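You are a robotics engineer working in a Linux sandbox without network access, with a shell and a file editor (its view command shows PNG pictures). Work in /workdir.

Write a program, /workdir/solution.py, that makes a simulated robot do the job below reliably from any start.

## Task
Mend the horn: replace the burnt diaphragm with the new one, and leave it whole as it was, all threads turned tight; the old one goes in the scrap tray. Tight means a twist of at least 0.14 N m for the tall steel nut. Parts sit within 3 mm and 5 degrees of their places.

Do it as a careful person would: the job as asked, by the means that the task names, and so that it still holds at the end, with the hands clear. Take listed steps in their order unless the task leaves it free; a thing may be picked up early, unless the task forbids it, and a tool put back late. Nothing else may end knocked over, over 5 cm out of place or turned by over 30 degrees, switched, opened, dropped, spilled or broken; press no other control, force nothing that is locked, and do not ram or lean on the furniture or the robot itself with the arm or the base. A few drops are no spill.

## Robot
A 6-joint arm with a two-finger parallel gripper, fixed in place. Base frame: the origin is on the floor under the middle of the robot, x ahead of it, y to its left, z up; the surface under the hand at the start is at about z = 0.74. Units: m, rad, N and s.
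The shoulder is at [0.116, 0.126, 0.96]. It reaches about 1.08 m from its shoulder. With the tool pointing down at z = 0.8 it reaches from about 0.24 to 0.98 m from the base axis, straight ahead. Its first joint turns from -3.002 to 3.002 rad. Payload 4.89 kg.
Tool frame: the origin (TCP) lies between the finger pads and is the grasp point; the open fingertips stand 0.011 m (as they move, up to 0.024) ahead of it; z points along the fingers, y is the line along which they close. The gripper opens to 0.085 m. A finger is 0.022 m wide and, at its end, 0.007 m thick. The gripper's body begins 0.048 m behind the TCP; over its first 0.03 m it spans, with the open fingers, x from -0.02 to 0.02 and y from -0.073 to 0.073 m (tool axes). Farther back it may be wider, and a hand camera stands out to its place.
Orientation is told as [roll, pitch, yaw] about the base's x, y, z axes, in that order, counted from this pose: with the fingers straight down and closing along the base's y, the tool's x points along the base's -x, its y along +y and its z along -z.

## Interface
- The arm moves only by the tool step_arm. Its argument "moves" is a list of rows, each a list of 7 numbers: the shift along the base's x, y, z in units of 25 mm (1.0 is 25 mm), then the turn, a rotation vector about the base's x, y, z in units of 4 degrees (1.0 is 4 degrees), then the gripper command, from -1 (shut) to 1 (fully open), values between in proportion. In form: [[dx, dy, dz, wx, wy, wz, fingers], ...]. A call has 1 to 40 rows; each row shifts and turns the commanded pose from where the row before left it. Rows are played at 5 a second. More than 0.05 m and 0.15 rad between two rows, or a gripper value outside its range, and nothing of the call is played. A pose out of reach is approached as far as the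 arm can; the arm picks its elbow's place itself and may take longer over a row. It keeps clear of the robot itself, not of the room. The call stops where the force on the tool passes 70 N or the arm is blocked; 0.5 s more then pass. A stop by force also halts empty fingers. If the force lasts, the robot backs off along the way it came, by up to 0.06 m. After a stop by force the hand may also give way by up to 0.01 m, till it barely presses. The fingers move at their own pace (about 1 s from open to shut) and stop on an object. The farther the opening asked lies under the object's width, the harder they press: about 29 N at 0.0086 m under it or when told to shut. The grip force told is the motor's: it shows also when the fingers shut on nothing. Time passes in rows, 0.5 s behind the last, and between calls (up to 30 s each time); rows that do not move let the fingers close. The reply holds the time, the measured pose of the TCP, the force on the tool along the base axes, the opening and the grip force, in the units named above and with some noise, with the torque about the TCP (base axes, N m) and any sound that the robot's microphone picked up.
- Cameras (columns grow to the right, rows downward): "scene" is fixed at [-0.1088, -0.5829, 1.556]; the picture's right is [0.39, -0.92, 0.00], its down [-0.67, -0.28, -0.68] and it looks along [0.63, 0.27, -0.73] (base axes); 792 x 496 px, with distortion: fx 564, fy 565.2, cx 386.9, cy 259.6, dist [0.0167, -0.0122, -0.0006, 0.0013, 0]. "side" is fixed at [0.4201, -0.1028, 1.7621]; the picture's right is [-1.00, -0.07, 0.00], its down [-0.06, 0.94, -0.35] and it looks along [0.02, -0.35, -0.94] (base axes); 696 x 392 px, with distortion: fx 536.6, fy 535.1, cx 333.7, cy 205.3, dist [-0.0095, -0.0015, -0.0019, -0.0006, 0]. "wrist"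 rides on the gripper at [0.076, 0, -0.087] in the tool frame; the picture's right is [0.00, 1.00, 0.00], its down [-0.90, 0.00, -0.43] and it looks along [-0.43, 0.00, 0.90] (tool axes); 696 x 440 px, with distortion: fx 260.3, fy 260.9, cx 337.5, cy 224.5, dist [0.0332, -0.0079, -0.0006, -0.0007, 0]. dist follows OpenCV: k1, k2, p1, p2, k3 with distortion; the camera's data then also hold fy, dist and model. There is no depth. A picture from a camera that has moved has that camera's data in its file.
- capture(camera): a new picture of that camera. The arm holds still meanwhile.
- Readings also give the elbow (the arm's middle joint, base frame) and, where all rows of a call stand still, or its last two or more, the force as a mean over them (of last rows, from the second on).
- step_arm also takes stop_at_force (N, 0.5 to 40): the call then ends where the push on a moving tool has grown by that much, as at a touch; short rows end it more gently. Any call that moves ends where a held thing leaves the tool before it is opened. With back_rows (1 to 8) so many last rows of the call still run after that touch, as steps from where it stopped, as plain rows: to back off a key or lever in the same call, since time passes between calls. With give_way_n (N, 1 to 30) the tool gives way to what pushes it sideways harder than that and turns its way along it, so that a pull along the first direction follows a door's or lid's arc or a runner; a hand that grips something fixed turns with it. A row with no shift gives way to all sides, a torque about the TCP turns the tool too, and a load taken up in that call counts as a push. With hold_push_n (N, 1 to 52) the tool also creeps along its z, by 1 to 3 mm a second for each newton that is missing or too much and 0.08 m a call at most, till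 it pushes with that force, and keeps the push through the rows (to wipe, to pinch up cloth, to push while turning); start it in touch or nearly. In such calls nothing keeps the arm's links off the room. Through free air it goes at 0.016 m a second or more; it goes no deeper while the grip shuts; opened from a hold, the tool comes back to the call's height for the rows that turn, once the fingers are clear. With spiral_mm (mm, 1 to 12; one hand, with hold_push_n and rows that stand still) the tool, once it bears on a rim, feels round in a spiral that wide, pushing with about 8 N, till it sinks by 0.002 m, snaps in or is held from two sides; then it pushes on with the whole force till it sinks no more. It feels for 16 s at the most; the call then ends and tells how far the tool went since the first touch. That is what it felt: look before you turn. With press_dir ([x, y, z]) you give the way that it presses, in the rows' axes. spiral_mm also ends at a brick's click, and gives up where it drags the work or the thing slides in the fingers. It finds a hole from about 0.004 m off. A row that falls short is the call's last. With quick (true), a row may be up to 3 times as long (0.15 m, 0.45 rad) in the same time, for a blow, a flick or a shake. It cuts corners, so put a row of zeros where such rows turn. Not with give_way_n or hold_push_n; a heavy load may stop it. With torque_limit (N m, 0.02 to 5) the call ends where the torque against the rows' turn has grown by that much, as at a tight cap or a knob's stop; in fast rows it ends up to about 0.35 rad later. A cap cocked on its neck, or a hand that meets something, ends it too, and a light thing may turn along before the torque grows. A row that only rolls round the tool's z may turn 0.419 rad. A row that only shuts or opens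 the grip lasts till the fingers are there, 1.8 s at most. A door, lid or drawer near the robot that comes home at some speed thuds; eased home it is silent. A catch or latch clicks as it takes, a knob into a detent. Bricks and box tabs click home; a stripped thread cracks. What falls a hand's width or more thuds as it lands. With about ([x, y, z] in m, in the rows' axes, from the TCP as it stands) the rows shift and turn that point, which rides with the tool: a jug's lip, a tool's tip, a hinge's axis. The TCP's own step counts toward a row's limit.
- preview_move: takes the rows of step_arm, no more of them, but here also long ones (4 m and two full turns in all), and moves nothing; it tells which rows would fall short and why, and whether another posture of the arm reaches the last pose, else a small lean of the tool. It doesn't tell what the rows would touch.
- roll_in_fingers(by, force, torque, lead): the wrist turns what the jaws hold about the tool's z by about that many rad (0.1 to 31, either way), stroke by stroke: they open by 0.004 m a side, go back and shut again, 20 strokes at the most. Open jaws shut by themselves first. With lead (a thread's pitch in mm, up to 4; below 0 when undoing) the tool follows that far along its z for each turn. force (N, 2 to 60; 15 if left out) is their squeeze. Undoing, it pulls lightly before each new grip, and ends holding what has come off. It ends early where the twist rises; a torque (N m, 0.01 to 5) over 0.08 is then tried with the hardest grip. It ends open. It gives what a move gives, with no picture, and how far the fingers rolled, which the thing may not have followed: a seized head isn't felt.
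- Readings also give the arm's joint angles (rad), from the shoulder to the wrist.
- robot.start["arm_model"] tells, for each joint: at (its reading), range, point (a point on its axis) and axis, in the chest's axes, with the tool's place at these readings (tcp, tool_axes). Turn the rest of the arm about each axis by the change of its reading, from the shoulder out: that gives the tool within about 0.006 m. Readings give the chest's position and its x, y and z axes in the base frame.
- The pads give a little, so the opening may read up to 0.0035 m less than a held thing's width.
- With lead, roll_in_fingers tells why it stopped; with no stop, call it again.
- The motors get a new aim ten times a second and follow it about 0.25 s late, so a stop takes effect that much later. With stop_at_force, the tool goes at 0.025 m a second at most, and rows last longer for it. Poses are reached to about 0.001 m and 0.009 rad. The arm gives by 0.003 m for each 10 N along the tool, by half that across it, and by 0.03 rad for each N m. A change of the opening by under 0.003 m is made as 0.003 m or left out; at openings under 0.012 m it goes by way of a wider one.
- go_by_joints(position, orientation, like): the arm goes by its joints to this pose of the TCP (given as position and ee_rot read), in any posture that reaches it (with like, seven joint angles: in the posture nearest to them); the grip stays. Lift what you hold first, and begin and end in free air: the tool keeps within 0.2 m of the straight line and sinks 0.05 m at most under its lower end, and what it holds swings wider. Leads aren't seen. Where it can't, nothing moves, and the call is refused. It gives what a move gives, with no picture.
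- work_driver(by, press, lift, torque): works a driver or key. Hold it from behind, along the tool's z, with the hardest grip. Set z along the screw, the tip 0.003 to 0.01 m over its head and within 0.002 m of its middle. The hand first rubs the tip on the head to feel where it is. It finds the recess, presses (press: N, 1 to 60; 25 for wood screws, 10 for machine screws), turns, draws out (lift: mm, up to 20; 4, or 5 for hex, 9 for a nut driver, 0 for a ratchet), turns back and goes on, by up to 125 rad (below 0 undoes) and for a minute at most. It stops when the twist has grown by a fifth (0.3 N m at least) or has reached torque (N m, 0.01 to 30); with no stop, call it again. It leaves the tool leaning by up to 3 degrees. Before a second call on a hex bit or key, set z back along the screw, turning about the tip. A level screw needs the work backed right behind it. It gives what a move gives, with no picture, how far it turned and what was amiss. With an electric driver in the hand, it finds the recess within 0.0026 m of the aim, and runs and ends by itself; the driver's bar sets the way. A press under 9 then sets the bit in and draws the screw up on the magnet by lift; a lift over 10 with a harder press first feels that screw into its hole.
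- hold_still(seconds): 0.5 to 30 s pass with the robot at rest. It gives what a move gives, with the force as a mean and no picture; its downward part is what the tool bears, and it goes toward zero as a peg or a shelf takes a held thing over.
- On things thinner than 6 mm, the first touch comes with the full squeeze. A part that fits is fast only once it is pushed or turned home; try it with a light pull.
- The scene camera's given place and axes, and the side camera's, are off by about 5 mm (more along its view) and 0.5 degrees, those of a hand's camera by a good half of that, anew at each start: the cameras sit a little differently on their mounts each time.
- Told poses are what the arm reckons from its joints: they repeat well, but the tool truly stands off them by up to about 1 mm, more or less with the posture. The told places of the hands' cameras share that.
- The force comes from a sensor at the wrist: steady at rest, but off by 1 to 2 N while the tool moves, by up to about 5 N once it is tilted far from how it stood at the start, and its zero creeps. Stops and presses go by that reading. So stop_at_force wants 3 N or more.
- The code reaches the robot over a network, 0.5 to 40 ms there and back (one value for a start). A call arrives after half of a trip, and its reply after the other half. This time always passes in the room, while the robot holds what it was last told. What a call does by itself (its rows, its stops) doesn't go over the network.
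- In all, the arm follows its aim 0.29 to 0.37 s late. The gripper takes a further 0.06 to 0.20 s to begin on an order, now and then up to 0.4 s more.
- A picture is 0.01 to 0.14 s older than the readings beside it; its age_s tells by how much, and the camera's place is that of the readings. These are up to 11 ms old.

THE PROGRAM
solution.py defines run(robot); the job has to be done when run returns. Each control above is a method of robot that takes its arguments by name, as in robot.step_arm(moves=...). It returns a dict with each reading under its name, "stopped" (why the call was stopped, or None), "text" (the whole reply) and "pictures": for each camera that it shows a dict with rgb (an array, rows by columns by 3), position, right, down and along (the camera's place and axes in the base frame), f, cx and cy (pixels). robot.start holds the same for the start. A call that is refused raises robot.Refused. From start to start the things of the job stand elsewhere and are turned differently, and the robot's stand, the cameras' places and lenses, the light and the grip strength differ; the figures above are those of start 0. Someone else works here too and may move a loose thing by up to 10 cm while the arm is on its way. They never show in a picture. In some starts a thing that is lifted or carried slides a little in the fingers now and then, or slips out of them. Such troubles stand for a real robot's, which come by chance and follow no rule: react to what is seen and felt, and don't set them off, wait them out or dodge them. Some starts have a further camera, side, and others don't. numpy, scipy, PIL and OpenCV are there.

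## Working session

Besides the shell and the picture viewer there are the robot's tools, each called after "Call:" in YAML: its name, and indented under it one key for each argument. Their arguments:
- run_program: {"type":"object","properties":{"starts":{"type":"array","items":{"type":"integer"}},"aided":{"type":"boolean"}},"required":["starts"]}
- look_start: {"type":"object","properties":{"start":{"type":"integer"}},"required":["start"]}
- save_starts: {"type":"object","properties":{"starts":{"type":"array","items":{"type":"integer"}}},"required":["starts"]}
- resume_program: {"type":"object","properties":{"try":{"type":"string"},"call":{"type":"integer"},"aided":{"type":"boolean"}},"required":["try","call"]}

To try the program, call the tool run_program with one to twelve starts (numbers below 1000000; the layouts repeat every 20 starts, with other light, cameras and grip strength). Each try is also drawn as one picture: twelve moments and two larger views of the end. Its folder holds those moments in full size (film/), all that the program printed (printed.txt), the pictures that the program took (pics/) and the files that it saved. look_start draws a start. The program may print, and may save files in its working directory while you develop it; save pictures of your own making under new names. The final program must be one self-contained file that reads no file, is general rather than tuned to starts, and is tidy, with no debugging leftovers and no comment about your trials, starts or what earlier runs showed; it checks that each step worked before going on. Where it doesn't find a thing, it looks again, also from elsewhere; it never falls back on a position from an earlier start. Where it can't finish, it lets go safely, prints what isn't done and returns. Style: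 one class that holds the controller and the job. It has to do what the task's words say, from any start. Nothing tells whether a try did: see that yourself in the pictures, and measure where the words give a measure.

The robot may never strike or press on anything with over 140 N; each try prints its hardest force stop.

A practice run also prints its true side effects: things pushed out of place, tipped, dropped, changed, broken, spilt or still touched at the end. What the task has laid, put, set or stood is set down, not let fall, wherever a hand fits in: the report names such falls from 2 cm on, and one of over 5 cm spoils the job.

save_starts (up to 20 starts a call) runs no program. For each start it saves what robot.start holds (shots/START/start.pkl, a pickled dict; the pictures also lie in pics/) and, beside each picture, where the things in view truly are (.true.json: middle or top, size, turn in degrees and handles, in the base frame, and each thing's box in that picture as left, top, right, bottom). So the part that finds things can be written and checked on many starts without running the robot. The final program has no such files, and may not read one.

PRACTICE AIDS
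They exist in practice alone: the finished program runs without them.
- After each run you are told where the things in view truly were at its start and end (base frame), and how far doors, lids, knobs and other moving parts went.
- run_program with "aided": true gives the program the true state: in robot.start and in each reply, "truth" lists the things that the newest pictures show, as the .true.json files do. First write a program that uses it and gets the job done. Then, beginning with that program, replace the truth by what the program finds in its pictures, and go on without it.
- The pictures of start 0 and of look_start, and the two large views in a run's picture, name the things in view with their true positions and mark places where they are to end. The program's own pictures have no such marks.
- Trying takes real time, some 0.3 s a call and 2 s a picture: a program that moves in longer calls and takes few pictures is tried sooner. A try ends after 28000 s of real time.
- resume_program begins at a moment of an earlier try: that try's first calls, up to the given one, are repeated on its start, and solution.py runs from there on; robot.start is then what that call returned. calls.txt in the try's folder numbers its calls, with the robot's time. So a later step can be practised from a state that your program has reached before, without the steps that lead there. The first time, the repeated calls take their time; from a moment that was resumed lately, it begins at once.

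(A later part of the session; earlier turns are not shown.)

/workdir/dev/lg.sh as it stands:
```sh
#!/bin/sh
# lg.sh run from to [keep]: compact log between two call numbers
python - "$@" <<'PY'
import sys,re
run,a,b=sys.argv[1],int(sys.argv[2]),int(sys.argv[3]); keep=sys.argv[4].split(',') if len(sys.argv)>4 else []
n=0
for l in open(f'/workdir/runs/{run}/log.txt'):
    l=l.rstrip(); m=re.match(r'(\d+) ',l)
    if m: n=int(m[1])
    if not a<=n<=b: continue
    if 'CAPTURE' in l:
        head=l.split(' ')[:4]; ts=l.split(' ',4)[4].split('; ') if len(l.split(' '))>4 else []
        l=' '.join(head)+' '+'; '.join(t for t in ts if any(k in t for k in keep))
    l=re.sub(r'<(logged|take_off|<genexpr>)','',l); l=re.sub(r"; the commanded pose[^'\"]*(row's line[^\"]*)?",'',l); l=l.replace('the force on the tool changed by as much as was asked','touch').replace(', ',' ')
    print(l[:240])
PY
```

```bash
cd /workdir && dev/lg.sh 015_start0 222 236 blue,hornb; echo; grep -n "=====\|TROUBLE" runs/015_start9/log.txt | cut -c1-120; echo; grep -n "=====\|TROUBLE" runs/015_start1/log.txt | cut -c1-120
```

```text
222 391.6 move<rise<travel<park 4 p [0.5982 -0.3016 0.9448] r [0.003 0.002 -0.81] q 0.079 F [0.2 -0.4 -0.1] Tz -0.01 w 0.0 8.9 !! ['stopped in row 4: the held thing left the tool']
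TROUBLE RuntimeError('the cover has left the fingers')
223 393.1 move<travel<approach<pick 4 p [0.5979 -0.3009 0.9743] r [0.0 -0.007 -0.788] q 0.058 F [0.4 -0.6 -0.1] Tz -0.01 w 0.0 20.8
224 394.8 fingers<approach<pick 1 p [0.5979 -0.3009 0.9743] r [0.0 -0.007 -0.788] q 0.058 F [0.5 -0.5 0.1] Tz -0.02 w 0.0601 0.1
225 394.8 CAPTURE approach<pick bluecov [0.597 -0.3 0.864] y-135.0 t0; hornbod [0.597 -0.3 0.799] y-135.0 t0
   FIT cover measure<approach<pick BAD shape 0.09 col 0.41 seen 0.94 d [ 0.77 -0.48 -0.01] [0.02 0.   1.45] tilt 0.6 ERR [ 1.27 -1.88 50.5 ] yaw 1.4 tilt 0
226 396.1 fingers<search<approach<pick 1 p [0.5979 -0.301 0.9743] r [0.0 -0.007 -0.788] q 0.058 F [0.4 -0.5 0.0] Tz -0.02 w 0.0847 0.0
227 397.8 move<travel<search<approach 5 p [0.6353 -0.3347 0.9499] r [0.004 0.004 -0.731] q 0.0 F [0.4 0.1 0.3] Tz 0.01 w 0.0847 0.1
228 397.8 CAPTURE search<approach<pick bluecov [0.597 -0.3 0.864] y-135.0 t0; hornbod [0.597 -0.3 0.799] y-135.0 t0
   FIT cover measure<spot_part<search BAD shape 0.00 col 0.00 seen 0.00 d [-0. -0.  0.] [ 0.  0. -0.] tilt 0.0 ERR [  18.17  -16.18 -105.1 ] yaw -0.0 tilt 0
   FIT cover measure<spot_part<search BAD shape 0.00 col 0.00 seen 0.00 d [-2.5  -0.09  0.  ] [0. 0. 0.] tilt 0.0 ERR [  31.4   -29.53 -105.1 ] yaw -0.0 tilt 0
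   FIT cover measure<spot_part<search BAD shape 0.00 col 0.00 seen 0.00 d [ 0. -0.  0.] [ 0.  0. -0.] tilt 0.0 ERR [  14.4   -36.88 -105.1 ] yaw -0.0 tilt 0
   FIT cover measure<spot_part<search BAD shape 0.58 col 1.00 seen 0.12 d [-1.74  0.2   0.  ] [0. 0. 0.] tilt 0.0 ERR [   0.14  -50.57 -105.1 ] yaw -0.0 tilt 0
   FIT cover measure<spot_part<search GOOD shape 0.53 col 1.00 seen 0.14 d [ 0.   -0.03  0.  ] [ 0.    0.   -3.19] tilt 0.0 ERR [   0.14  -50.6  -105.1 ] yaw 44.1 tilt 0
229 401.2 move<travel<approach<pick 8 p [0.5971 -0.3507 0.9448] r [0.003 -0.002 -0.02] q -0.771 F [1.1 0.0 0.5] Tz -0.02 w 0.0847 0.0
230 402.9 move<travel<approach<pick 8 p [0.5985 -0.3489 0.8883] r [0.077 -0.01 -0.016] q -0.796 F [-2.0 1.0 5.9] Tz 0.12 w 0.0865 3.2 !! ['stops so far: 1 the hardest at 82 N' 'stopped in row 6: the force on the tool passed its limit at 82 
TROUBLE RuntimeError('stopped in row 6: the force on the tool passed its limit at 82 N (the readings are from after the stop)')
231 404.0 move<travel<approach<pick 5 p [0.5994 -0.3479 0.8871] r [0.098 -0.009 -0.01] q -0.805 F [-1.2 -0.6 4.5] Tz 0.04 w 0.0865 2.4 !! ['stops so far: 2 the hardest at 85 N' 'stopped in row 3: the force on the tool passed its limit at 85
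TROUBLE RuntimeError('stopped in row 3: the force on the tool passed its limit at 85 N (the readings are from after the stop)')
232 405.1 move<travel<approach<pick 5 p [0.5999 -0.3473 0.8869] r [0.099 -0.014 -0.007] q -0.808 F [-2.9 -0.3 6.1] Tz 0.12 w 0.0865 1.6 !! ['stops so far: 3 the hardest at 85 N' 'stopped in row 3: the force on the tool passed its limit at 8
TROUBLE RuntimeError('stopped in row 3: the force on the tool passed its limit at 85 N (the readings are from after the stop)')
233 406.2 move<travel<approach<pick 5 p [0.6009 -0.3469 0.887] r [0.098 -0.016 -0.002] q -0.812 F [-2.2 -0.2 6.1] Tz 0.11 w 0.086 1.2 !! ['stops so far: 4 the hardest at 85 N' 'stopped in row 3: the force on the tool passed its limit at 84 
TROUBLE RuntimeError('stopped in row 3: the force on the tool passed its limit at 84 N (the readings are from after the stop)')
234 407.3 move<travel<approach<pick 5 p [0.6015 -0.3459 0.8866] r [0.105 -0.016 0.002] q -0.817 F [-2.7 -0.4 6.5] Tz 0.15 w 0.086 0.4 !! ['stops so far: 5 the hardest at 110 N' 'stopped in row 3: the force on the tool passed its limit at 11
TROUBLE RuntimeError('stopped in row 3: the force on the tool passed its limit at 110 N (the readings are from after the stop)')
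===== <lambda> []
235 409.8 move<rise<<lambda> 9 p [0.602 -0.3454 1.0485] r [0.075 -0.021 -0.002] q -0.803 F [0.4 0.0 0.2] Tz 0.0 w 0.0847 0.1 !! ['stops so far: 5 the hardest at 110 N']

1:===== survey []
32:===== search ['the new diaphragm']
45:===== take_off ['nut 1']
108:===== take_off ['nut 2']
173:===== take_off ['nut 3']
238:===== take_off ['the cover']
268:===== take_off ['the damping ring']
296:===== scrap []
334:===== put_on ['the new diaphragm']
396:===== put_on ['the damping ring']
425:===== put_on ['the cover']
459:===== screw_on ['nut 1']
597:TROUBLE RuntimeError('nut 1 does not draw tight')
599:TROUBLE RuntimeError('stopped in row 4: the held thing left the tool; the commanded pose is now the measured one')
621:TROUBLE RuntimeError('nut 1 has left the fingers')
764:TROUBLE RuntimeError('nut 1 could not be made out from close by')
767:TROUBLE RuntimeError('stopped in row 6: the force on the tool passed its limit at 83 N (the readings are from after 
769:TROUBLE RuntimeError('stopped in row 4: the force on the tool passed its limit at 78 N (the readings are from after 
770:===== <lambda> []
772:TROUBLE RuntimeError('stopped in row 3: the held thing left the tool; the commanded pose is now the measured one')

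1:===== survey []
32:===== search ['the new diaphragm']
43:===== take_off ['nut 1']
106:===== take_off ['nut 2']
171:===== take_off ['nut 3']
236:===== take_off ['the cover']
266:===== take_off ['the damping ring']
294:===== scrap []
328:===== put_on ['the new diaphragm']
378:===== put_on ['the damping ring']
410:===== put_on ['the cover']
445:===== screw_on ['nut 1']
521:===== screw_on ['nut 2']
591:===== screw_on ['nut 3']
656:===== check_tight ['nut 1']
673:===== check_tight ['nut 2']
689:===== check_tight ['nut 3']
706:===== <lambda> []
```

View /workdir/runs/015_start1/film.png

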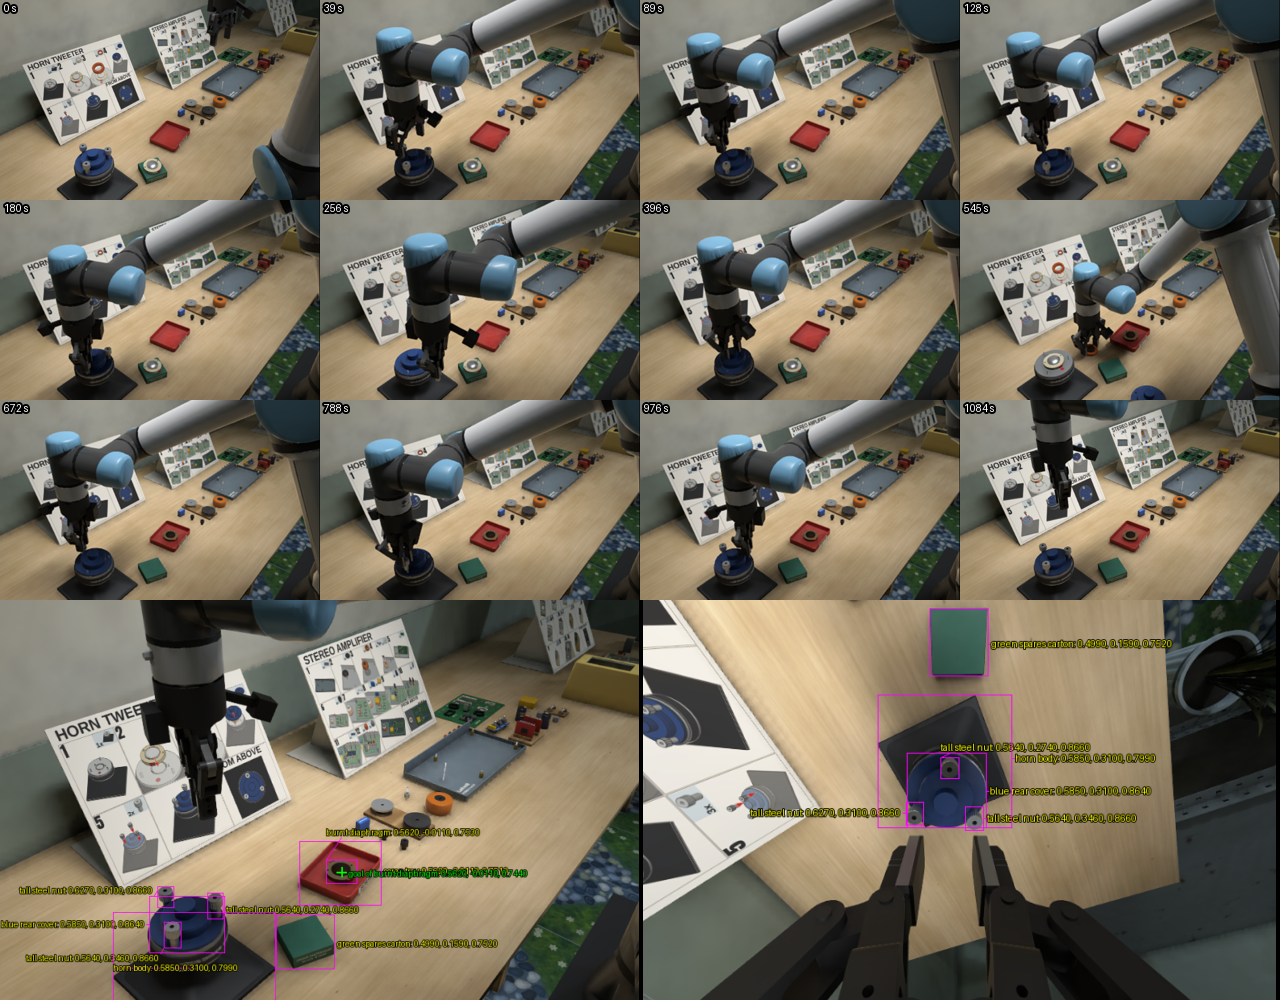

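```bash
cd /workdir && dev/lg.sh 015_start1 288 470 newdia,orange,blue,tall | cut -c1-200 | grep -v "travel\|fingers<" | sed -E 's/tallnut \[[0-9. -]*0\.756\] y[-0-9.]* t0;? ?//g' | head -150
```

```text
291 496.1 CAPTURE search<approach<pick<put_on newdia [0.499 0.159 0.773] y-89.0 t0; orangerin [0.619 0.14 0.745] y-89.0 t0; bluecov [0.353 0.17 0.759] y-83.0 t0; 
   FIT diaphragm measure<spot_part<search GOOD shape 0.67 col 1.00 seen 0.73 d [0.78 1.09 0.  ] [0.   0.   4.86] tilt 0.0 ERR [0.94 0.06 0.2 ] yaw 16.3 tilt 0
   FIT diaphragm measure<spot_part<search GOOD shape 0.87 col 1.00 seen 0.73 d [ 0.03 -0.02  0.  ] [0.  0.  0.8] tilt 0.0 ERR [0.96 0.04 0.2 ] yaw -0.2 tilt 0
   FIT diaphragm measure<spot_part<search GOOD shape 0.60 col 1.00 seen 0.83 d [-0.04 -0.61  0.  ] [ 0.    0.   -0.84] tilt 0.0 ERR [105.92 -16.83   0.2 ] yaw 10.6 tilt 0
   FIT diaphragm measure<spot_part<search GOOD shape 0.60 col 1.00 seen 0.82 d [-0.11  0.37  0.  ] [ 0.    0.   -0.08] tilt 0.0 ERR [105.97 -17.21   0.2 ] yaw 169.8 tilt 0
   FIT diaphragm measure<spot_part<search BAD shape 0.36 col 1.00 seen 0.84 d [-0.56 -1.15  0.  ] [0.   0.   3.49] tilt 0.0 ERR [-10.17  18.89  20.2 ] yaw 32.0 tilt 0
   FIT diaphragm measure<spot_part<search BAD shape 0.39 col 1.00 seen 0.84 d [-0.31 -0.11  0.  ] [0.   0.   0.75] tilt 0.0 ERR [-10.28  19.19  20.2 ] yaw -74.6 tilt 0
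   FIT diaphragm measure<spot_part<search BAD shape 0.33 col 1.00 seen 0.84 d [0.06 0.22 0.  ] [ 0.    0.   -5.61] tilt 0.0 ERR [12.72 52.35 20.2 ] yaw 22.9 tilt 0
295 502.1 CAPTURE approach<pick<put_on newdia [0.499 0.159 0.773] y-89.0 t0; orangerin [0.619 0.14 0.745] y-89.0 t0; bluecov [0.353 0.17 0.759] y-83.0 t0; talln
   FIT diaphragm measure<approach<pick GOOD shape 0.81 col 1.00 seen 0.82 d [ 0.1  -0.04  0.  ] [ 0.    0.   -0.14] tilt 0.0 ERR [1.07 0.   0.2 ] yaw -0.3 tilt 0
   FIT diaphragm measure<approach<pick GOOD shape 0.81 col 1.00 seen 0.82 d [ 0. -0.  0.] [ 0.  0. -0.] tilt 0.0 ERR [ 1.07 -0.    0.2 ] yaw -0.3 tilt 0
296 503.5 move<approach<pick<put_on 3 p [0.4998 0.1591 0.8096] r [0.0 0.0 0.019] q 0.038 F [0.3 0.2 0.7] Tz -0.01 w 0.0679 0.1
297 505.4 lower<approach<pick<put_on 6 p [0.4997 0.1593 0.7889] r [0.0 0.0 0.019] q 0.038 F [0.4 0.0 1.0] Tz 0.0 w 0.0679 0.0
299 509.0 take_up<pick<put_on 7 p [0.4999 0.1591 0.7946] r [0.0 0.0 0.019] q 0.038 F [0.2 0.2 -0.2] Tz -0.03 w 0.0555 18.3
300 510.7 move<rise<take_up<pick 5 p [0.4999 0.1589 0.8087] r [0.0 0.0 0.019] q 0.038 F [0.1 0.2 -0.6] Tz -0.02 w 0.0555 17.9
301 510.7 CAPTURE inspect<take_up<pick<put_on newdia [0.5 0.159 0.793] y-89.0 t0; orangerin [0.619 0.14 0.745] y-89.0 t0; bluecov [0.353 0.17 0.759] y-83.0 t0; 
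   FIT diaphragm inspect<take_up<pick GOOD shape 0.74 col 1.00 seen 0.79 d [-0.63  0.13  0.88] [-0.1   0.21 -0.1 ] tilt 0.2 ERR [-0.34  0.04  0.78] yaw -0.4 tilt 0
304 515.8 CAPTURE check_horn<bring_to_seat<put_on newdia [0.623 0.31 0.929] y-90.0 t0; orangerin [0.619 0.14 0.745] y-89.0 t0; bluecov [0.353 0.17 0.759] y-83.0 t0; tallnut [0.417 0.265 0.756] y-126.0
   FIT horn body fit_horn<check_horn<bring_to_seat GOOD shape 0.94 col 1.00 seen 0.91 d [-0.06 -0.05  0.  ] [0. 0. 0.] tilt 0.0 ERR [ 0.22 -0.1   0.2 ] yaw -0.1 tilt 0
305 517.4 move<bring_to_seat<put_on 4 p [0.5845 0.3093 0.9454] r [0.0 -0.003 0.011] q 0.302 F [1.0 0.8 -0.3] Tz 0.0 w 0.0555 18.2
306 519.3 move<bring_to_seat<put_on 6 p [0.5841 0.3095 0.8841] r [0.0 -0.003 0.011] q 0.302 F [0.5 0.0 0.5] Tz 0.0 w 0.0555 18.5
307 519.3 CAPTURE inspect<bring_to_seat<put_on newdia [0.584 0.31 0.869] y-90.0 t0; orangerin [0.619 0.14 0.745] y-89.0 t0; bluecov [0.353 0.17 0.759] y-83.0 t0; 
   FIT diaphragm inspect<bring_to_seat<put_on GOOD shape 0.72 col 1.00 seen 0.79 d [ 0.01 -0.24  0.02] [-0.07 -0.   -0.07] tilt 0.2 ERR [-0.08 -0.59  0.2 ] yaw 0.1 tilt 0
308 520.7 move<settle<feel_in<put_on 3 p [0.5842 0.3096 0.8751] r [0.0 -0.003 0.011] q 0.302 F [0.6 0.0 0.8] Tz -0.01 w 0.0555 18.3
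309 522.0 move<settle<feel_in<put_on 3 p [0.5843 0.3096 0.8752] r [0.0 -0.003 0.011] q 0.302 F [0.5 -0.1 0.7] Tz 0.0 w 0.0555 17.9
310 523.3 move<settle<feel_in<put_on 3 p [0.585 0.3103 0.8751] r [0.0 -0.003 0.011] q 0.302 F [0.4 -0.3 0.8] Tz -0.01 w 0.0555 18.3
311 524.6 move<settle<feel_in<put_on 3 p [0.5841 0.3095 0.875] r [0.0 -0.003 0.009] q 0.302 F [0.5 -0.1 0.3] Tz 0.0 w 0.0555 17.7
312 526.8 lower<feel_in<put_on 7 p [0.5842 0.3095 0.8671] r [0.002 -0.003 0.009] q 0.302 F [0.8 0.5 1.0] Tz 0.0 w 0.0555 18.6 !! ["stopped in row 7: touch's line as far along as the tool got"]
314 529.8 move<rise<let_go<put_on 6 p [0.584 0.3097 0.897] r [0.002 -0.003 0.009] q 0.302 F [0.4 0.2 0.0] Tz -0.01 w 0.0679 0.0
316 530.9 CAPTURE put_on newdia [0.584 0.31 0.851] y-90.0 t0; orangerin [0.619 0.14 0.745] y-89.0 t0; bluecov [0.353 0.17 0.759] y-83.0 t0; tallnut [0.412 0.319
   FIT diaphragm measure<put_on GOOD shape 0.73 col 1.00 seen 0.82 d [ 0.21 -0.6   0.42] [-0.22 -0.2   0.28] tilt 0.3 ERR [ 0.4  -0.67  0.62] yaw 0.2 tilt 0
   FIT diaphragm measure<put_on GOOD shape 0.73 col 1.00 seen 0.82 d [ 0. -0.  0.] [-0.   -0.01  0.01] tilt 0.3 ERR [ 0.4  -0.67  0.62] yaw 0.2 tilt 0
===== put_on ['the damping ring']
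321 538.4 CAPTURE approach<pick<put_on newdia [0.584 0.31 0.851] y-90.0 t0; orangerin [0.619 0.14 0.745] y-89.0 t0; bluecov [0.353 0.17 0.759] y-83.0 t0; tallnu
   FIT damping measure<approach<pick GOOD shape 0.81 col 1.00 seen 0.78 d [-0.15  0.02  0.  ] [0. 0. 0.] tilt 0.0 ERR [ 0.07 -0.35  0.2 ] yaw -0.6 tilt 0
322 539.8 move<approach<pick<put_on 3 p [0.6188 0.1396 0.7826] r [0.002 -0.003 0.009] q 0.0 F [0.3 0.1 0.6] Tz 0.02 w 0.0679 0.0
323 541.7 lower<approach<pick<put_on 6 p [0.6187 0.1393 0.7628] r [0.002 -0.003 0.009] q 0.0 F [0.2 0.3 0.5] Tz 0.02 w 0.0679 0.0
325 545.1 take_up<pick<put_on 7 p [0.6186 0.1395 0.7692] r [0.002 -0.003 0.009] q 0.0 F [0.1 0.3 -0.4] Tz -0.01 w 0.0477 4.1
326 546.8 move<rise<take_up<pick 5 p [0.6185 0.1397 0.7829] r [0.002 -0.003 0.009] q 0.0 F [0.3 0.2 -0.3] Tz -0.02 w 0.0477 3.7
327 546.8 CAPTURE inspect<take_up<pick<put_on newdia [0.584 0.31 0.851] y-90.0 t0; orangerin [0.618 0.14 0.765] y-89.0 t0; bluecov [0.353 0.17 0.759] y-83.0 t0; 
   FIT damping inspect<take_up<pick GOOD shape 0.75 col 1.00 seen 0.77 d [-0.13 -0.23  0.31] [ 0.1 -0.3  0. ] tilt 0.4 ERR [ 0.71 -0.5   0.11] yaw -0.6 tilt 0
330 552.0 CAPTURE check_horn<bring_to_seat<put_on newdia [0.584 0.31 0.851] y-90.0 t0; orangerin [0.622 0.322 0.926] y-72.0 t0; bluecov [0.353 0.17 0.759] y-83.0 t0; tallnut [0.417 0.265 0.756] y-126.
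   FIT horn body fit_horn<check_horn<bring_to_seat GOOD shape 0.90 col 1.00 seen 0.62 d [0.1  0.09 0.  ] [0.   0.   0.02] tilt 0.0 ERR [ 0.31 -0.    0.2 ] yaw -0.1 tilt 0
331 553.6 move<bring_to_seat<put_on 4 p [0.5841 0.3095 0.9447] r [-0.004 0.0 0.319] q -0.007 F [0.9 0.4 0.1] Tz 0.0 w 0.0477 3.8
332 555.3 move<bring_to_seat<put_on 5 p [0.5838 0.3103 0.8951] r [-0.004 0.0 0.319] q -0.005 F [0.5 0.3 1.2] Tz 0.01 w 0.0477 3.5
333 555.3 CAPTURE inspect<bring_to_seat<put_on newdia [0.584 0.31 0.851] y-90.0 t0; orangerin [0.584 0.31 0.877] y-72.0 t0; bluecov [0.353 0.17 0.759] y-83.0 t0; 
   FIT damping inspect<bring_to_seat<put_on GOOD shape 0.75 col 1.00 seen 0.79 d [ 0.12  0.2  -0.16] [-0.08  0.38 -0.  ] tilt 0.3 ERR [0.13 0.3  0.15] yaw 0.2 tilt 0
334 556.7 move<settle<feel_in<put_on 3 p [0.5834 0.3097 0.8853] r [0.0 -0.009 0.319] q -0.007 F [0.3 0.2 0.6] Tz 0.02 w 0.0477 3.9
335 558.0 move<settle<feel_in<put_on 3 p [0.5833 0.3097 0.8853] r [0.0 -0.009 0.319] q -0.007 F [0.2 0.4 0.6] Tz 0.01 w 0.0477 4.3
336 559.3 move<settle<feel_in<put_on 3 p [0.584 0.3103 0.8851] r [0.0 -0.009 0.319] q -0.007 F [0.5 0.1 0.5] Tz 0.0 w 0.0477 4.2
337 560.6 move<settle<feel_in<put_on 3 p [0.5848 0.3096 0.885] r [0.0 -0.009 0.319] q -0.009 F [0.3 0.1 0.5] Tz -0.01 w 0.0477 3.5
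338 562.7 lower<feel_in<put_on 8 p [0.5844 0.3098 0.8789] r [0.0 -0.009 0.319] q -0.009 F [0.4 0.2 0.6] Tz -0.02 w 0.0477 3.9 !! ["stopped in row 8: touch's line as far along as the tool got"]
340 565.9 move<rise<let_go<put_on 6 p [0.5841 0.3095 0.9093] r [0.0 -0.009 0.319] q -0.009 F [0.6 -0.1 -0.2] Tz -0.03 w 0.0685 0.1
342 567.2 CAPTURE put_on newdia [0.584 0.31 0.851] y-90.0 t0; orangerin [0.584 0.31 0.858] y-71.0 t0; bluecov [0.353 0.17 0.759] y-83.0 t0; tallnut [0.412 0.319
   FIT damping measure<put_on GOOD shape 0.84 col 1.00 seen 0.78 d [ 0.12 -0.44  0.36] [ 0.2  -0.17  0.  ] tilt 0.3 ERR [ 0.42 -0.46  0.56] yaw -19.1 tilt 0
===== put_on ['the cover']
348 576.3 CAPTURE approach<pick<put_on newdia [0.584 0.31 0.851] y-90.0 t0; bluecov [0.353 0.17 0.759] y-83.0 t0; tallnu
   FIT cover measure<approach<pick GOOD shape 0.83 col 0.98 seen 0.94 d [-0.01 -0.18  0.  ] [0.   0.   0.04] tilt 0.0 ERR [ 0.46 -0.39  0.2 ] yaw -0.2 tilt 0
   FIT cover measure<approach<pick GOOD shape 0.83 col 0.98 seen 0.94 d [-0.  0.  0.] [ 0.    0.   -0.57] tilt 0.0 ERR [ 0.46 -0.39  0.2 ] yaw -0.2 tilt 0
349 577.8 move<approach<pick<put_on 3 p [0.3539 0.17 0.8086] r [0.0 -0.002 0.115] q 0.003 F [0.6 0.3 0.8] Tz 0.0 w 0.0465 0.0
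350 579.7 lower<approach<pick<put_on 6 p [0.3538 0.1701 0.7886] r [0.0 -0.002 0.115] q 0.005 F [0.5 0.1 1.2] Tz -0.01 w 0.0465 0.0
352 583.1 take_up<pick<put_on 7 p [0.3536 0.1701 0.7942] r [0.0 -0.002 0.115] q 0.005 F [0.4 0.2 -1.3] Tz -0.02 w 0.0301 27.7
353 584.8 move<rise<take_up<pick 5 p [0.3538 0.1702 0.8085] r [0.0 -0.002 0.115] q 0.005 F [0.4 0.2 -1.3] Tz -0.02 w 0.0301 28.0
354 584.8 CAPTURE inspect<take_up<pick<put_on newdia [0.584 0.31 0.851] y-90.0 t0; bluecov [0.353 0.17 0.779] y-83.0 t0; 
   FIT cover inspect<take_up<pick GOOD shape 0.77 col 0.80 seen 0.71 d [ 0.3  -0.36 -0.55] [ 0.01 -0.54 -0.17] tilt 0.5 ERR [ 0.67 -0.17 -0.45] yaw -0.4 tilt 0
357 590.9 CAPTURE check_horn<bring_to_seat<put_on newdia [0.584 0.31 0.851] y-90.0 t0; orangerin [0.584 0.31 0.858] y-71.0 t0; bluecov [0.624 0.311 0.915] y-90.0 t0; tallnut [0.417 0.265 0.756] y-126.
   FIT horn body fit_horn<check_horn<bring_to_seat GOOD shape 0.94 col 1.00 seen 0.48 d [-0.23 -0.15  0.  ] [0.   0.   0.04] tilt 0.0 ERR [ 0.08 -0.15  0.2 ] yaw -0.0 tilt 0
358 592.4 move<bring_to_seat<put_on 4 p [0.585 0.311 0.9449] r [0.0 0.009 -0.006] q 0.318 F [0.6 0.1 -0.9] Tz -0.01 w 0.0301 27.5
359 594.0 move<bring_to_seat<put_on 4 p [0.5851 0.3111 0.9191] r [0.0 0.009 -0.006] q 0.318 F [0.4 0.3 -0.9] Tz -0.02 w 0.0301 28.0
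360 594.0 CAPTURE inspect<bring_to_seat<put_on newdia [0.584 0.31 0.851] y-90.0 t0; bluecov [0.584 0.311 0.889] y-90.0 t1; tallnut [0.412 0.319 0.756] y-122.0 t
   FIT cover inspect<bring_to_seat<put_on GOOD shape 0.77 col 0.90 seen 0.72 d [ 0.07  0.34 -0.17] [-0.03  0.15  0.02] tilt 0.2 ERR [ 0.71  0.09 -0.02] yaw -0.3 tilt 1
361 595.3 move<settle<feel_in<put_on 3 p [0.5844 0.3106 0.909] r [0.0 0.009 -0.006] q 0.318 F [0.6 0.3 -0.5] Tz -0.01 w 0.0301 27.4
362 596.6 move<settle<feel_in<put_on 3 p [0.5851 0.3097 0.9093] r [0.0 0.009 -0.006] q 0.316 F [0.4 0.4 -0.7] Tz 0.0 w 0.0301 27.5
363 597.9 move<settle<feel_in<put_on 3 p [0.5851 0.3097 0.9093] r [0.0 0.009 -0.006] q 0.316 F [0.7 0.4 -0.6] Tz 0.0 w 0.0301 27.6
364 599.2 move<settle<feel_in<put_on 3 p [0.5844 0.3105 0.9087] r [0.0 0.009 -0.006] q 0.318 F [0.5 0.4 -0.7] Tz -0.01 w 0.0301 27.7
365 602.4 lower<feel_in<put_on 12 p [0.5842 0.3099 0.8952] r [0.0 0.007 -0.006] q 0.318 F [-0.1 0.4 0.8] Tz -0.01 w 0.0301 27.4 !! ["stopped in row 12: touch's line as far along as the tool got"]
367 605.6 move<rise<let_go<put_on 6 p [0.584 0.3102 0.9249] r [0.0 0.007 -0.006] q 0.318 F [0.5 -0.1 -0.1] Tz -0.02 w 0.0459 0.1
369 607.1 CAPTURE put_on newdia [0.584 0.31 0.851] y-90.0 t0; bluecov [0.583 0.31 0.866] y-90.0 t2; tallnut [0.422 0.374
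   FIT cover measure<put_on GOOD shape 0.73 col 0.95 seen 0.94 d [-0.09  0.05  2.12] [ 0.13 -1.63  1.33] tilt 1.6 ERR [ 0.45 -0.15  0.32] yaw 1.3 tilt 2
   FIT cover measure<put_on GOOD shape 0.70 col 0.99 seen 0.97 d [ 0.21  0.26 -0.4 ] [ 0.05 -0.09 -0.38] tilt 1.7 ERR [ 0.75 -0.08 -0.08] yaw -42.4 tilt 2
===== screw_on ['nut 1']
374 614.2 CAPTURE approach<pick<screw_on newdia [0.584 0.31 0.851] y-90.0 t0; bluecov [0.583 0.31 0.866] y-90.0 t2; tall
   FIT steel nut measure<approach<pick GOOD shape 0.72 col 1.00 seen 0.84 d [-0.08  0.21  0.  ] [0. 0. 0.] tilt 0.0 ERR [ 0.65 -0.52  0.7 ] yaw 55.0 tilt 0
375 615.6 move<approach<pick<screw_on 3 p [0.4188 0.2648 0.8057] r [0.002 0.005 0.325] q 0.005 F [0.2 0.2 0.9] Tz -0.01 w 0.026 0.0
376 617.5 lower<approach<pick<screw_on 6 p [0.4182 0.2645 0.7853] r [0.002 0.005 0.325] q 0.003 F [0.3 0.1 0.7] Tz 0.0 w 0.026 0.0
378 620.9 take_up<pick<screw_on 7 p [0.4186 0.2648 0.7913] r [0.002 0.005 0.325] q 0.003 F [0.3 -0.3 -0.5] Tz -0.03 w 0.0195 27.9
379 622.6 move<rise<take_up<pick 5 p [0.4185 0.265 0.8051] r [0.002 0.005 0.325] q 0.003 F [0.2 0.2 -0.6] Tz -0.01 w 0.0195 27.9
380 622.6 CAPTURE inspect<take_up<pick<screw_on newdia [0.584 0.31 0.851] y-90.0 t0; bluecov [0.583 0.31 0.866] y-90.0 t2; tallnut [0.417 0.264 0.776] y-126.0 t0; tallnut [0.412 0.319 0.756] y-122.0 t
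   FIT steel nut inspect<take_up<pick GOOD shape 0.81 col 1.00 seen 0.82 d [ 1.36 -0.64 -1.86] [0.04 0.43 0.  ] tilt 0.4 ERR [ 2.58  0.79 -1.36] yaw 55.0 tilt 0
383 627.9 CAPTURE check_horn<bring_to_seat<screw_on newdia [0.584 0.31 0.851] y-90.0 t0; bluecov [0.583 0.31 0.866] y-90.0 t2; tallnut [0.622 0.322 0.916] y-127.0 t0; tallnut [0.412 0.319 0.756] y-122
   FIT horn body fit_horn<check_horn<bring_to_seat GOOD shape 0.69 col 1.00 seen 0.93 d [ 0.01 -0.19  0.  ] [ 0.    0.   -0.03] tilt 0.0 ERR [ 0.09 -0.34  0.2 ] yaw -0.1 tilt 0
384 629.3 move<bring_to_seat<screw_on 3 p [0.6255 0.3106 0.945] r [-0.004 0.002 0.309] q -0.014 F [-0.4 0.5 -0.1] Tz -0.02 w 0.0195 27.9
385 630.8 move<bring_to_seat<screw_on 4 p [0.6249 0.3107 0.9116] r [0.0 -0.003 0.309] q -0.016 F [0.6 0.2 0.2] Tz 0.01 w 0.0195 28.4
386 630.8 CAPTURE inspect<bring_to_seat<screw_on newdia [0.584 0.31 0.851] y-90.0 t0; bluecov [0.583 0.31 0.866] y-90.0 t2; tallnut [0.624 0.31 0.883] y-127.0 t0; tallnut [0.412 0.319 0.756] y-122.0 t
   FIT steel nut inspect<bring_to_seat<screw_on GOOD shape 0.79 col 1.00 seen 0.84 d [ 0.94  0.12 -0.11] [-0.1  -0.22 -0.  ] tilt 0.3 ERR [ 3.02  0.9  -1.96] yaw 55.1 tilt 0
387 636.1 move<settle<feel_in<screw_on 23 p [0.6281 0.3094 0.9072] r [0.003 -0.002 3.135] q -2.843 F [0.0 0.1 0.0] Tz -0.01 w 0.0195 27.6
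388 638.0 lower<feel_in<screw_on 5 p [0.6284 0.3096 0.9032] r [0.003 -0.002 3.133] q -2.843 F [0.6 0.3 0.8] Tz 0.0 w 0.0195 27.6 !! ["stopped in row 5: touch's line as far along as the tool got"]
389 639.3 move<screw_on 3 p [0.6284 0.3096 0.9032] r [0.003 -0.002 3.133] q -2.843 F [0.4 0.0 3.3] Tz 0.02 w 0.0195 27.9
390 643.8 spin<screw_on 19 p [0.6241 0.3087 0.9008] r [0.0 -0.015 -2.553] q 2.845 F [-11.5 -4.0 0.8] Tz 0.02 w 0.0183 27.6
391 645.5 move<rise<on_thread<screw_on 5 p [0.6241 0.3087 0.9008] r [0.0 -0.017 -2.555] q 2.848 F [-10.0 -3.3 -5.7] Tz 0.0 w 0.0183 27.9
392 646.8 move<on_thread<screw_on 3 p [0.6242 0.3087 0.9008] r [0.0 -0.017 -2.555] q 2.848 F [-11.3 -3.6 0.6] Tz -0.02 w 0.0183 28.3
394 651.9 spin<regrip<screw_on 14 p [0.6285 0.3099 0.9015] r [0.0 0.002 -3.135] q -2.859 F [0.3 0.0 -0.1] Tz -0.02 w 0.0257 0.1
396 658.2 spin<run_down<screw_on 20 p [0.6271 0.3105 0.9005] r [-0.002 -0.005 -2.566] q 2.857 F [-5.4 1.5 1.2] Tz 0.01 w 0.0183 27.6
398 664.0 spin<regrip<run_down<screw_on 14 p [0.6285 0.3098 0.9005] r [0.004 0.0 -3.133] q -2.859 F [0.1 0.2 0.3] Tz -0.01 w 0.0257 0.1
400 670.8 spin<run_down<screw_on 20 p [0.627 0.3104 0.8997] r [-0.002 -0.005 -2.562] q 2.854 F [-5.8 0.9 1.1] Tz 0.01 w 0.0183 27.3
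402 675.8 spin<regrip<run_down<screw_on 14 p [0.6284 0.3098 0.9005] r [0.0 0.0 -3.129] q -2.862 F [0.0 -0.3 0.2] Tz -0.02 w 0.0257 0.0
404 684.3 spin<run_down<screw_on 20 p [0.6267 0.3102 0.8994] r [-0.002 -0.007 -2.558] q 2.85 F [-6.5 1.2 0.7] Tz 0.01 w 0.0183 28.2
406 689.3 spin<regrip<run_down<screw_on 14 p [0.6286 0.3094 0.8993] r [0.002 0.0 -3.133] q -2.859 F [0.3 0.1 0.5] Tz -0.01 w 0.0257 0.1
408 695.3 spin<run_down<screw_on 20 p [0.6268 0.3103 0.8987] r [0.0 -0.003 -2.566] q 2.857 F [-5.5 1.9 1.6] Tz 0.01 w 0.0183 27.4
410 700.5 spin<regrip<run_down<screw_on 14 p [0.6285 0.3094 0.8985] r [0.002 0.002 -3.133] q -2.859 F [0.2 0.3 0.3] Tz -0.02 w 0.0257 0.1
412 709.3 spin<run_down<screw_on 20 p [0.6267 0.3102 0.8978] r [0.0 -0.004 -2.563] q 2.855 F [-5.4 1.5 1.7] Tz 0.01 w 0.0183 28.0
414 714.5 spin<regrip<run_down<screw_on 14 p [0.6285 0.3095 0.8977] r [0.0 0.002 -3.134] q -2.859 F [0.4 0.1 0.2] Tz -0.01 w 0.0257 0.0
416 721.7 spin<run_down<screw_on 20 p [0.6268 0.3102 0.8969] r [0.0 -0.004 -2.555] q 2.848 F [-5.4 1.1 0.8] Tz 0.01 w 0.0183 27.8
418 727.4 spin<regrip<run_down<screw_on 14 p [0.6286 0.3096 0.8973] r [0.001 0.003 -3.137] q -2.857 F [0.4 0.1 -0.2] Tz -0.01 w 0.0257 0.0
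420 732.4 spin<run_down<screw_on 20 p [0.6268 0.3102 0.8971] r [0.0 0.007 0.733] q -0.44 F [0.3 1.2 0.1] Tz -0.11 w 0.0183 28.0 !! ['stopped in row 10: the torque grew by the amount asked']
422 735.3 spin<tighten<screw_on 2 p [0.6269 0.3102 0.8971] r [0.009 0.003 1.295] q -1.004 F [0.3 0.1 0.3] Tz 0.0 w 0.0257 0.1
423 736.4 tighten<screw_on 2 p [0.6268 0.3103 0.8972] r [0.007 0.005 1.293] q -1.002 F [0.4 0.2 -0.1] Tz 0.0 w 0.0257 0.0
425 738.8 spin<tighten<screw_on 2 p [0.6268 0.3103 0.8972] r [0.007 0.003 1.241] q -0.949 F [0.5 -0.2 0.4] Tz 0.11 w 0.0195 27.8
426 739.9 spin<tighten<screw_on 2 p [0.6268 0.3102 0.8972] r [0.007 0.004 1.182] q -0.89 F [-0.3 0.0 1.1] Tz 0.17 w 0.0195 27.9
427 741.0 spin<tighten<screw_on 2 p [0.6268 0.3102 0.8972] r [0.007 0.004 1.122] q -0.831 F [-0.1 -0.5 0.9] Tz 0.17 w 0.0195 27.9
428 742.1 spin<tighten<screw_on 2 p [0.6268 0.3102 0.8972] r [0.007 0.003 1.064] q -0.773 F [-0.1 0.1 0.2] Tz 0.21 w 0.0195 28.1
429 743.2 spin<tighten<screw_on 2 p [0.6269 0.3103 0.8971] r [0.005 0.003 1.0] q -0.709 F [1.2 -0.1 -0.1] Tz 0.18 w 0.0201 28.1
430 744.3 spin<tighten<screw_on 2 p [0.6269 0.3103 0.8971] r [0.005 0.004 0.944] q -0.653 F [-0.1 0.0 0.2] Tz 0.18 w 0.0201 27.7
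431 745.4 spin<tighten<screw_on 2 p [0.6269 0.3103 0.8971] r [0.004 0.002 0.882] q -0.59 F [0.7 -0.2 0.4] Tz 0.14 w 0.0201 27.8
432 746.5 spin<tighten<screw_on 2 p [0.6269 0.3102 0.8971] r [0.004 0.008 0.817] q -0.525 F [2.2 1.8 0.0] Tz 0.09 w 0.0201 27.3
433 747.6 spin<tighten<screw_on 2 p [0.6268 0.3102 0.8971] r [0.003 0.009 0.755] q -0.463 F [0.1 -0.1 0.1] Tz 0.08 w 0.0195 27.4
434 748.7 spin<tighten<screw_on 2 p [0.6268 0.3102 0.8971] r [0.003 0.009 0.696] q -0.405 F [0.5 0.0 0.3] Tz 0.04 w 0.0195 27.8
435 749.8 spin<tighten<screw_on 2 p [0.6269 0.3102 0.8971] r [0.002 0.009 0.633] q -0.342 F [0.2 0.0 0.0] Tz 0.03 w 0.0192 27.9
436 750.9 spin<tighten<screw_on 2 p [0.6269 0.3102 0.8971] r [0.001 0.009 0.571] q -0.279 F [0.6 -0.1 -0.3] Tz -0.05 w 0.0189 28.1
437 752.0 spin<tighten<screw_on 2 p [0.6269 0.3102 0.8971] r [0.002 0.008 0.522] q -0.229 F [0.7 0.2 -0.2] Tz 0.08 w 0.0183 27.8
438 753.1 spin<tighten<screw_on 2 p [0.627 0.3101 0.8971] r [0.007 0.011 0.461] q -0.171 F [0.7 -0.2 0.4] Tz 0.23 w 0.0189 26.8
440 756.7 move<rise<tighten<screw_on 6 p [0.6266 0.3098 0.9271] r [0.007 0.011 0.452] q -0.162 F [0.3 0.2 -0.2] Tz -0.02 w 0.0257 0.1
===== screw_on ['nut 2']
445 764.3 CAPTURE approach<pick<screw_on newdia [0.585 0.31 0.851] y-89.0 t0; bluecov [0.585 0.31 0.864] y-91.0 t0; tallnut [0.626 0.31 0.866] y-174.0 t0; talln
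   FIT steel nut measure<approach<pick GOOD shape 0.72 col 1.00 seen 0.84 d [-0.34  0.15  0.  ] [0. 0. 0.] tilt 0.0 ERR [0.71 0.06 0.7 ] yaw 57.8 tilt 0
446 765.7 move<approach<pick<screw_on 3 p [0.4131 0.3187 0.805] r [0.005 0.0 0.466] q -0.019 F [0.2 0.5 0.6] Tz 0.0 w 0.0257 0.1
447 767.6 lower<approach<pick<screw_on 6 p [0.4132 0.3188 0.7852] r [0.005 0.0 0.466] q -0.019 F [0.1 0.0 0.8] Tz -0.01 w 0.0257 0.0
449 771.0 take_up<pick<screw_on 7 p [0.4129 0.3187 0.7909] r [0.005 0.0 0.466] q -0.019 F [0.2 0.4 -0.3] Tz 0.0 w 0.0192 27.2
450 772.7 move<rise<take_up<pick 5 p [0.4127 0.3187 0.805] r [0.005 0.0 0.466] q -0.019 F [-0.1 0.3 -0.7] Tz -0.01 w 0.0192 27.5
451 772.7 CAPTURE inspect<take_up<pick<screw_on newdia [0.585 0.31 0.851] y-89.0 t0; bluecov [0.585 0.31 0.864] y-91.0 t0; tallnut [0.626 0.31 0.866] y-174.0 t0; tallnut [0.412 0.319 0.776] y-122.0 t1
   FIT steel nut inspect<take_up<pick GOOD shape 0.79 col 1.00 seen 0.86 d [ 2.04 -0.21 -1.87] [0.18 0.54 0.  ] tilt 0.6 ERR [ 2.4   0.47 -1.37] yaw 57.8 tilt 1
454 778.0 CAPTURE check_horn<bring_to_seat<screw_on newdia [0.585 0.31 0.851] y-89.0 t0; bluecov [0.585 0.31 0.864] y-91.0 t0; tallnut [0.626 0.31 0.866] y-174.0 t0; tallnut [0.622 0.322 0.916] y-131.
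   FIT horn body fit_horn<check_horn<bring_to_seat GOOD shape 0.74 col 1.00 seen 0.84 d [0.81 0.11 0.  ] [ 0.    0.   -0.08] tilt 0.0 ERR [ 0.9  -0.23  0.2 ] yaw -0.2 tilt 0
455 779.6 move<bring_to_seat<screw_on 4 p [0.5617 0.3451 0.9451] r [0.005 -0.007 0.321] q 0.058 F [0.5 -0.2 0.2] Tz 0.0 w 0.0192 27.2
456 781.1 move<bring_to_seat<screw_on 4 p [0.5619 0.3452 0.9121] r [0.005 -0.007 0.321] q 0.058 F [0.4 0.2 0.4] Tz 0.0 w 0.0192 27.8
457 781.1 CAPTURE inspect<bring_to_seat<screw_on newdia [0.585 0.31 0.851] y-89.0 t0; bluecov [0.585 0.31 0.864] y-91.0 t0; tallnut [0.626 0.31 0.866] y-174.0 t0; tallnut [0.561 0.345 0.883] y-131.0 t
   FIT steel nut inspect<bring_to_seat<screw_on GOOD shape 0.74 col 1.00 seen 0.86 d [-0.27  0.11 -0.16] [ 0.21 -0.    0.  ] tilt 0.4 ERR [ 2.63  0.75 -1.41] yaw 58.5 tilt 1
458 786.4 move<settle<feel_in<screw_on 23 p [0.5661 0.3459 0.907] r [0.0 -0.012 -3.042] q -2.862 F [-0.4 0.2 0.0] Tz 0.0 w 0.0192 27.8
459 787.7 move<settle<feel_in<screw_on 3 p [0.5661 0.3459 0.907] r [0.0 -0.012 -3.044] q -2.862 F [-0.2 0.0 -0.2] Tz 0.0 w 0.0192 27.9
460 789.6 lower<feel_in<screw_on 5 p [0.5651 0.3466 0.9002] r [-0.002 -0.014 -3.042] q -2.862 F [-3.0 1.2 0.6] Tz 0.01 w 0.0183 27.7 !! ["stopped in row 5: touch's line as far along as the tool got"]
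```

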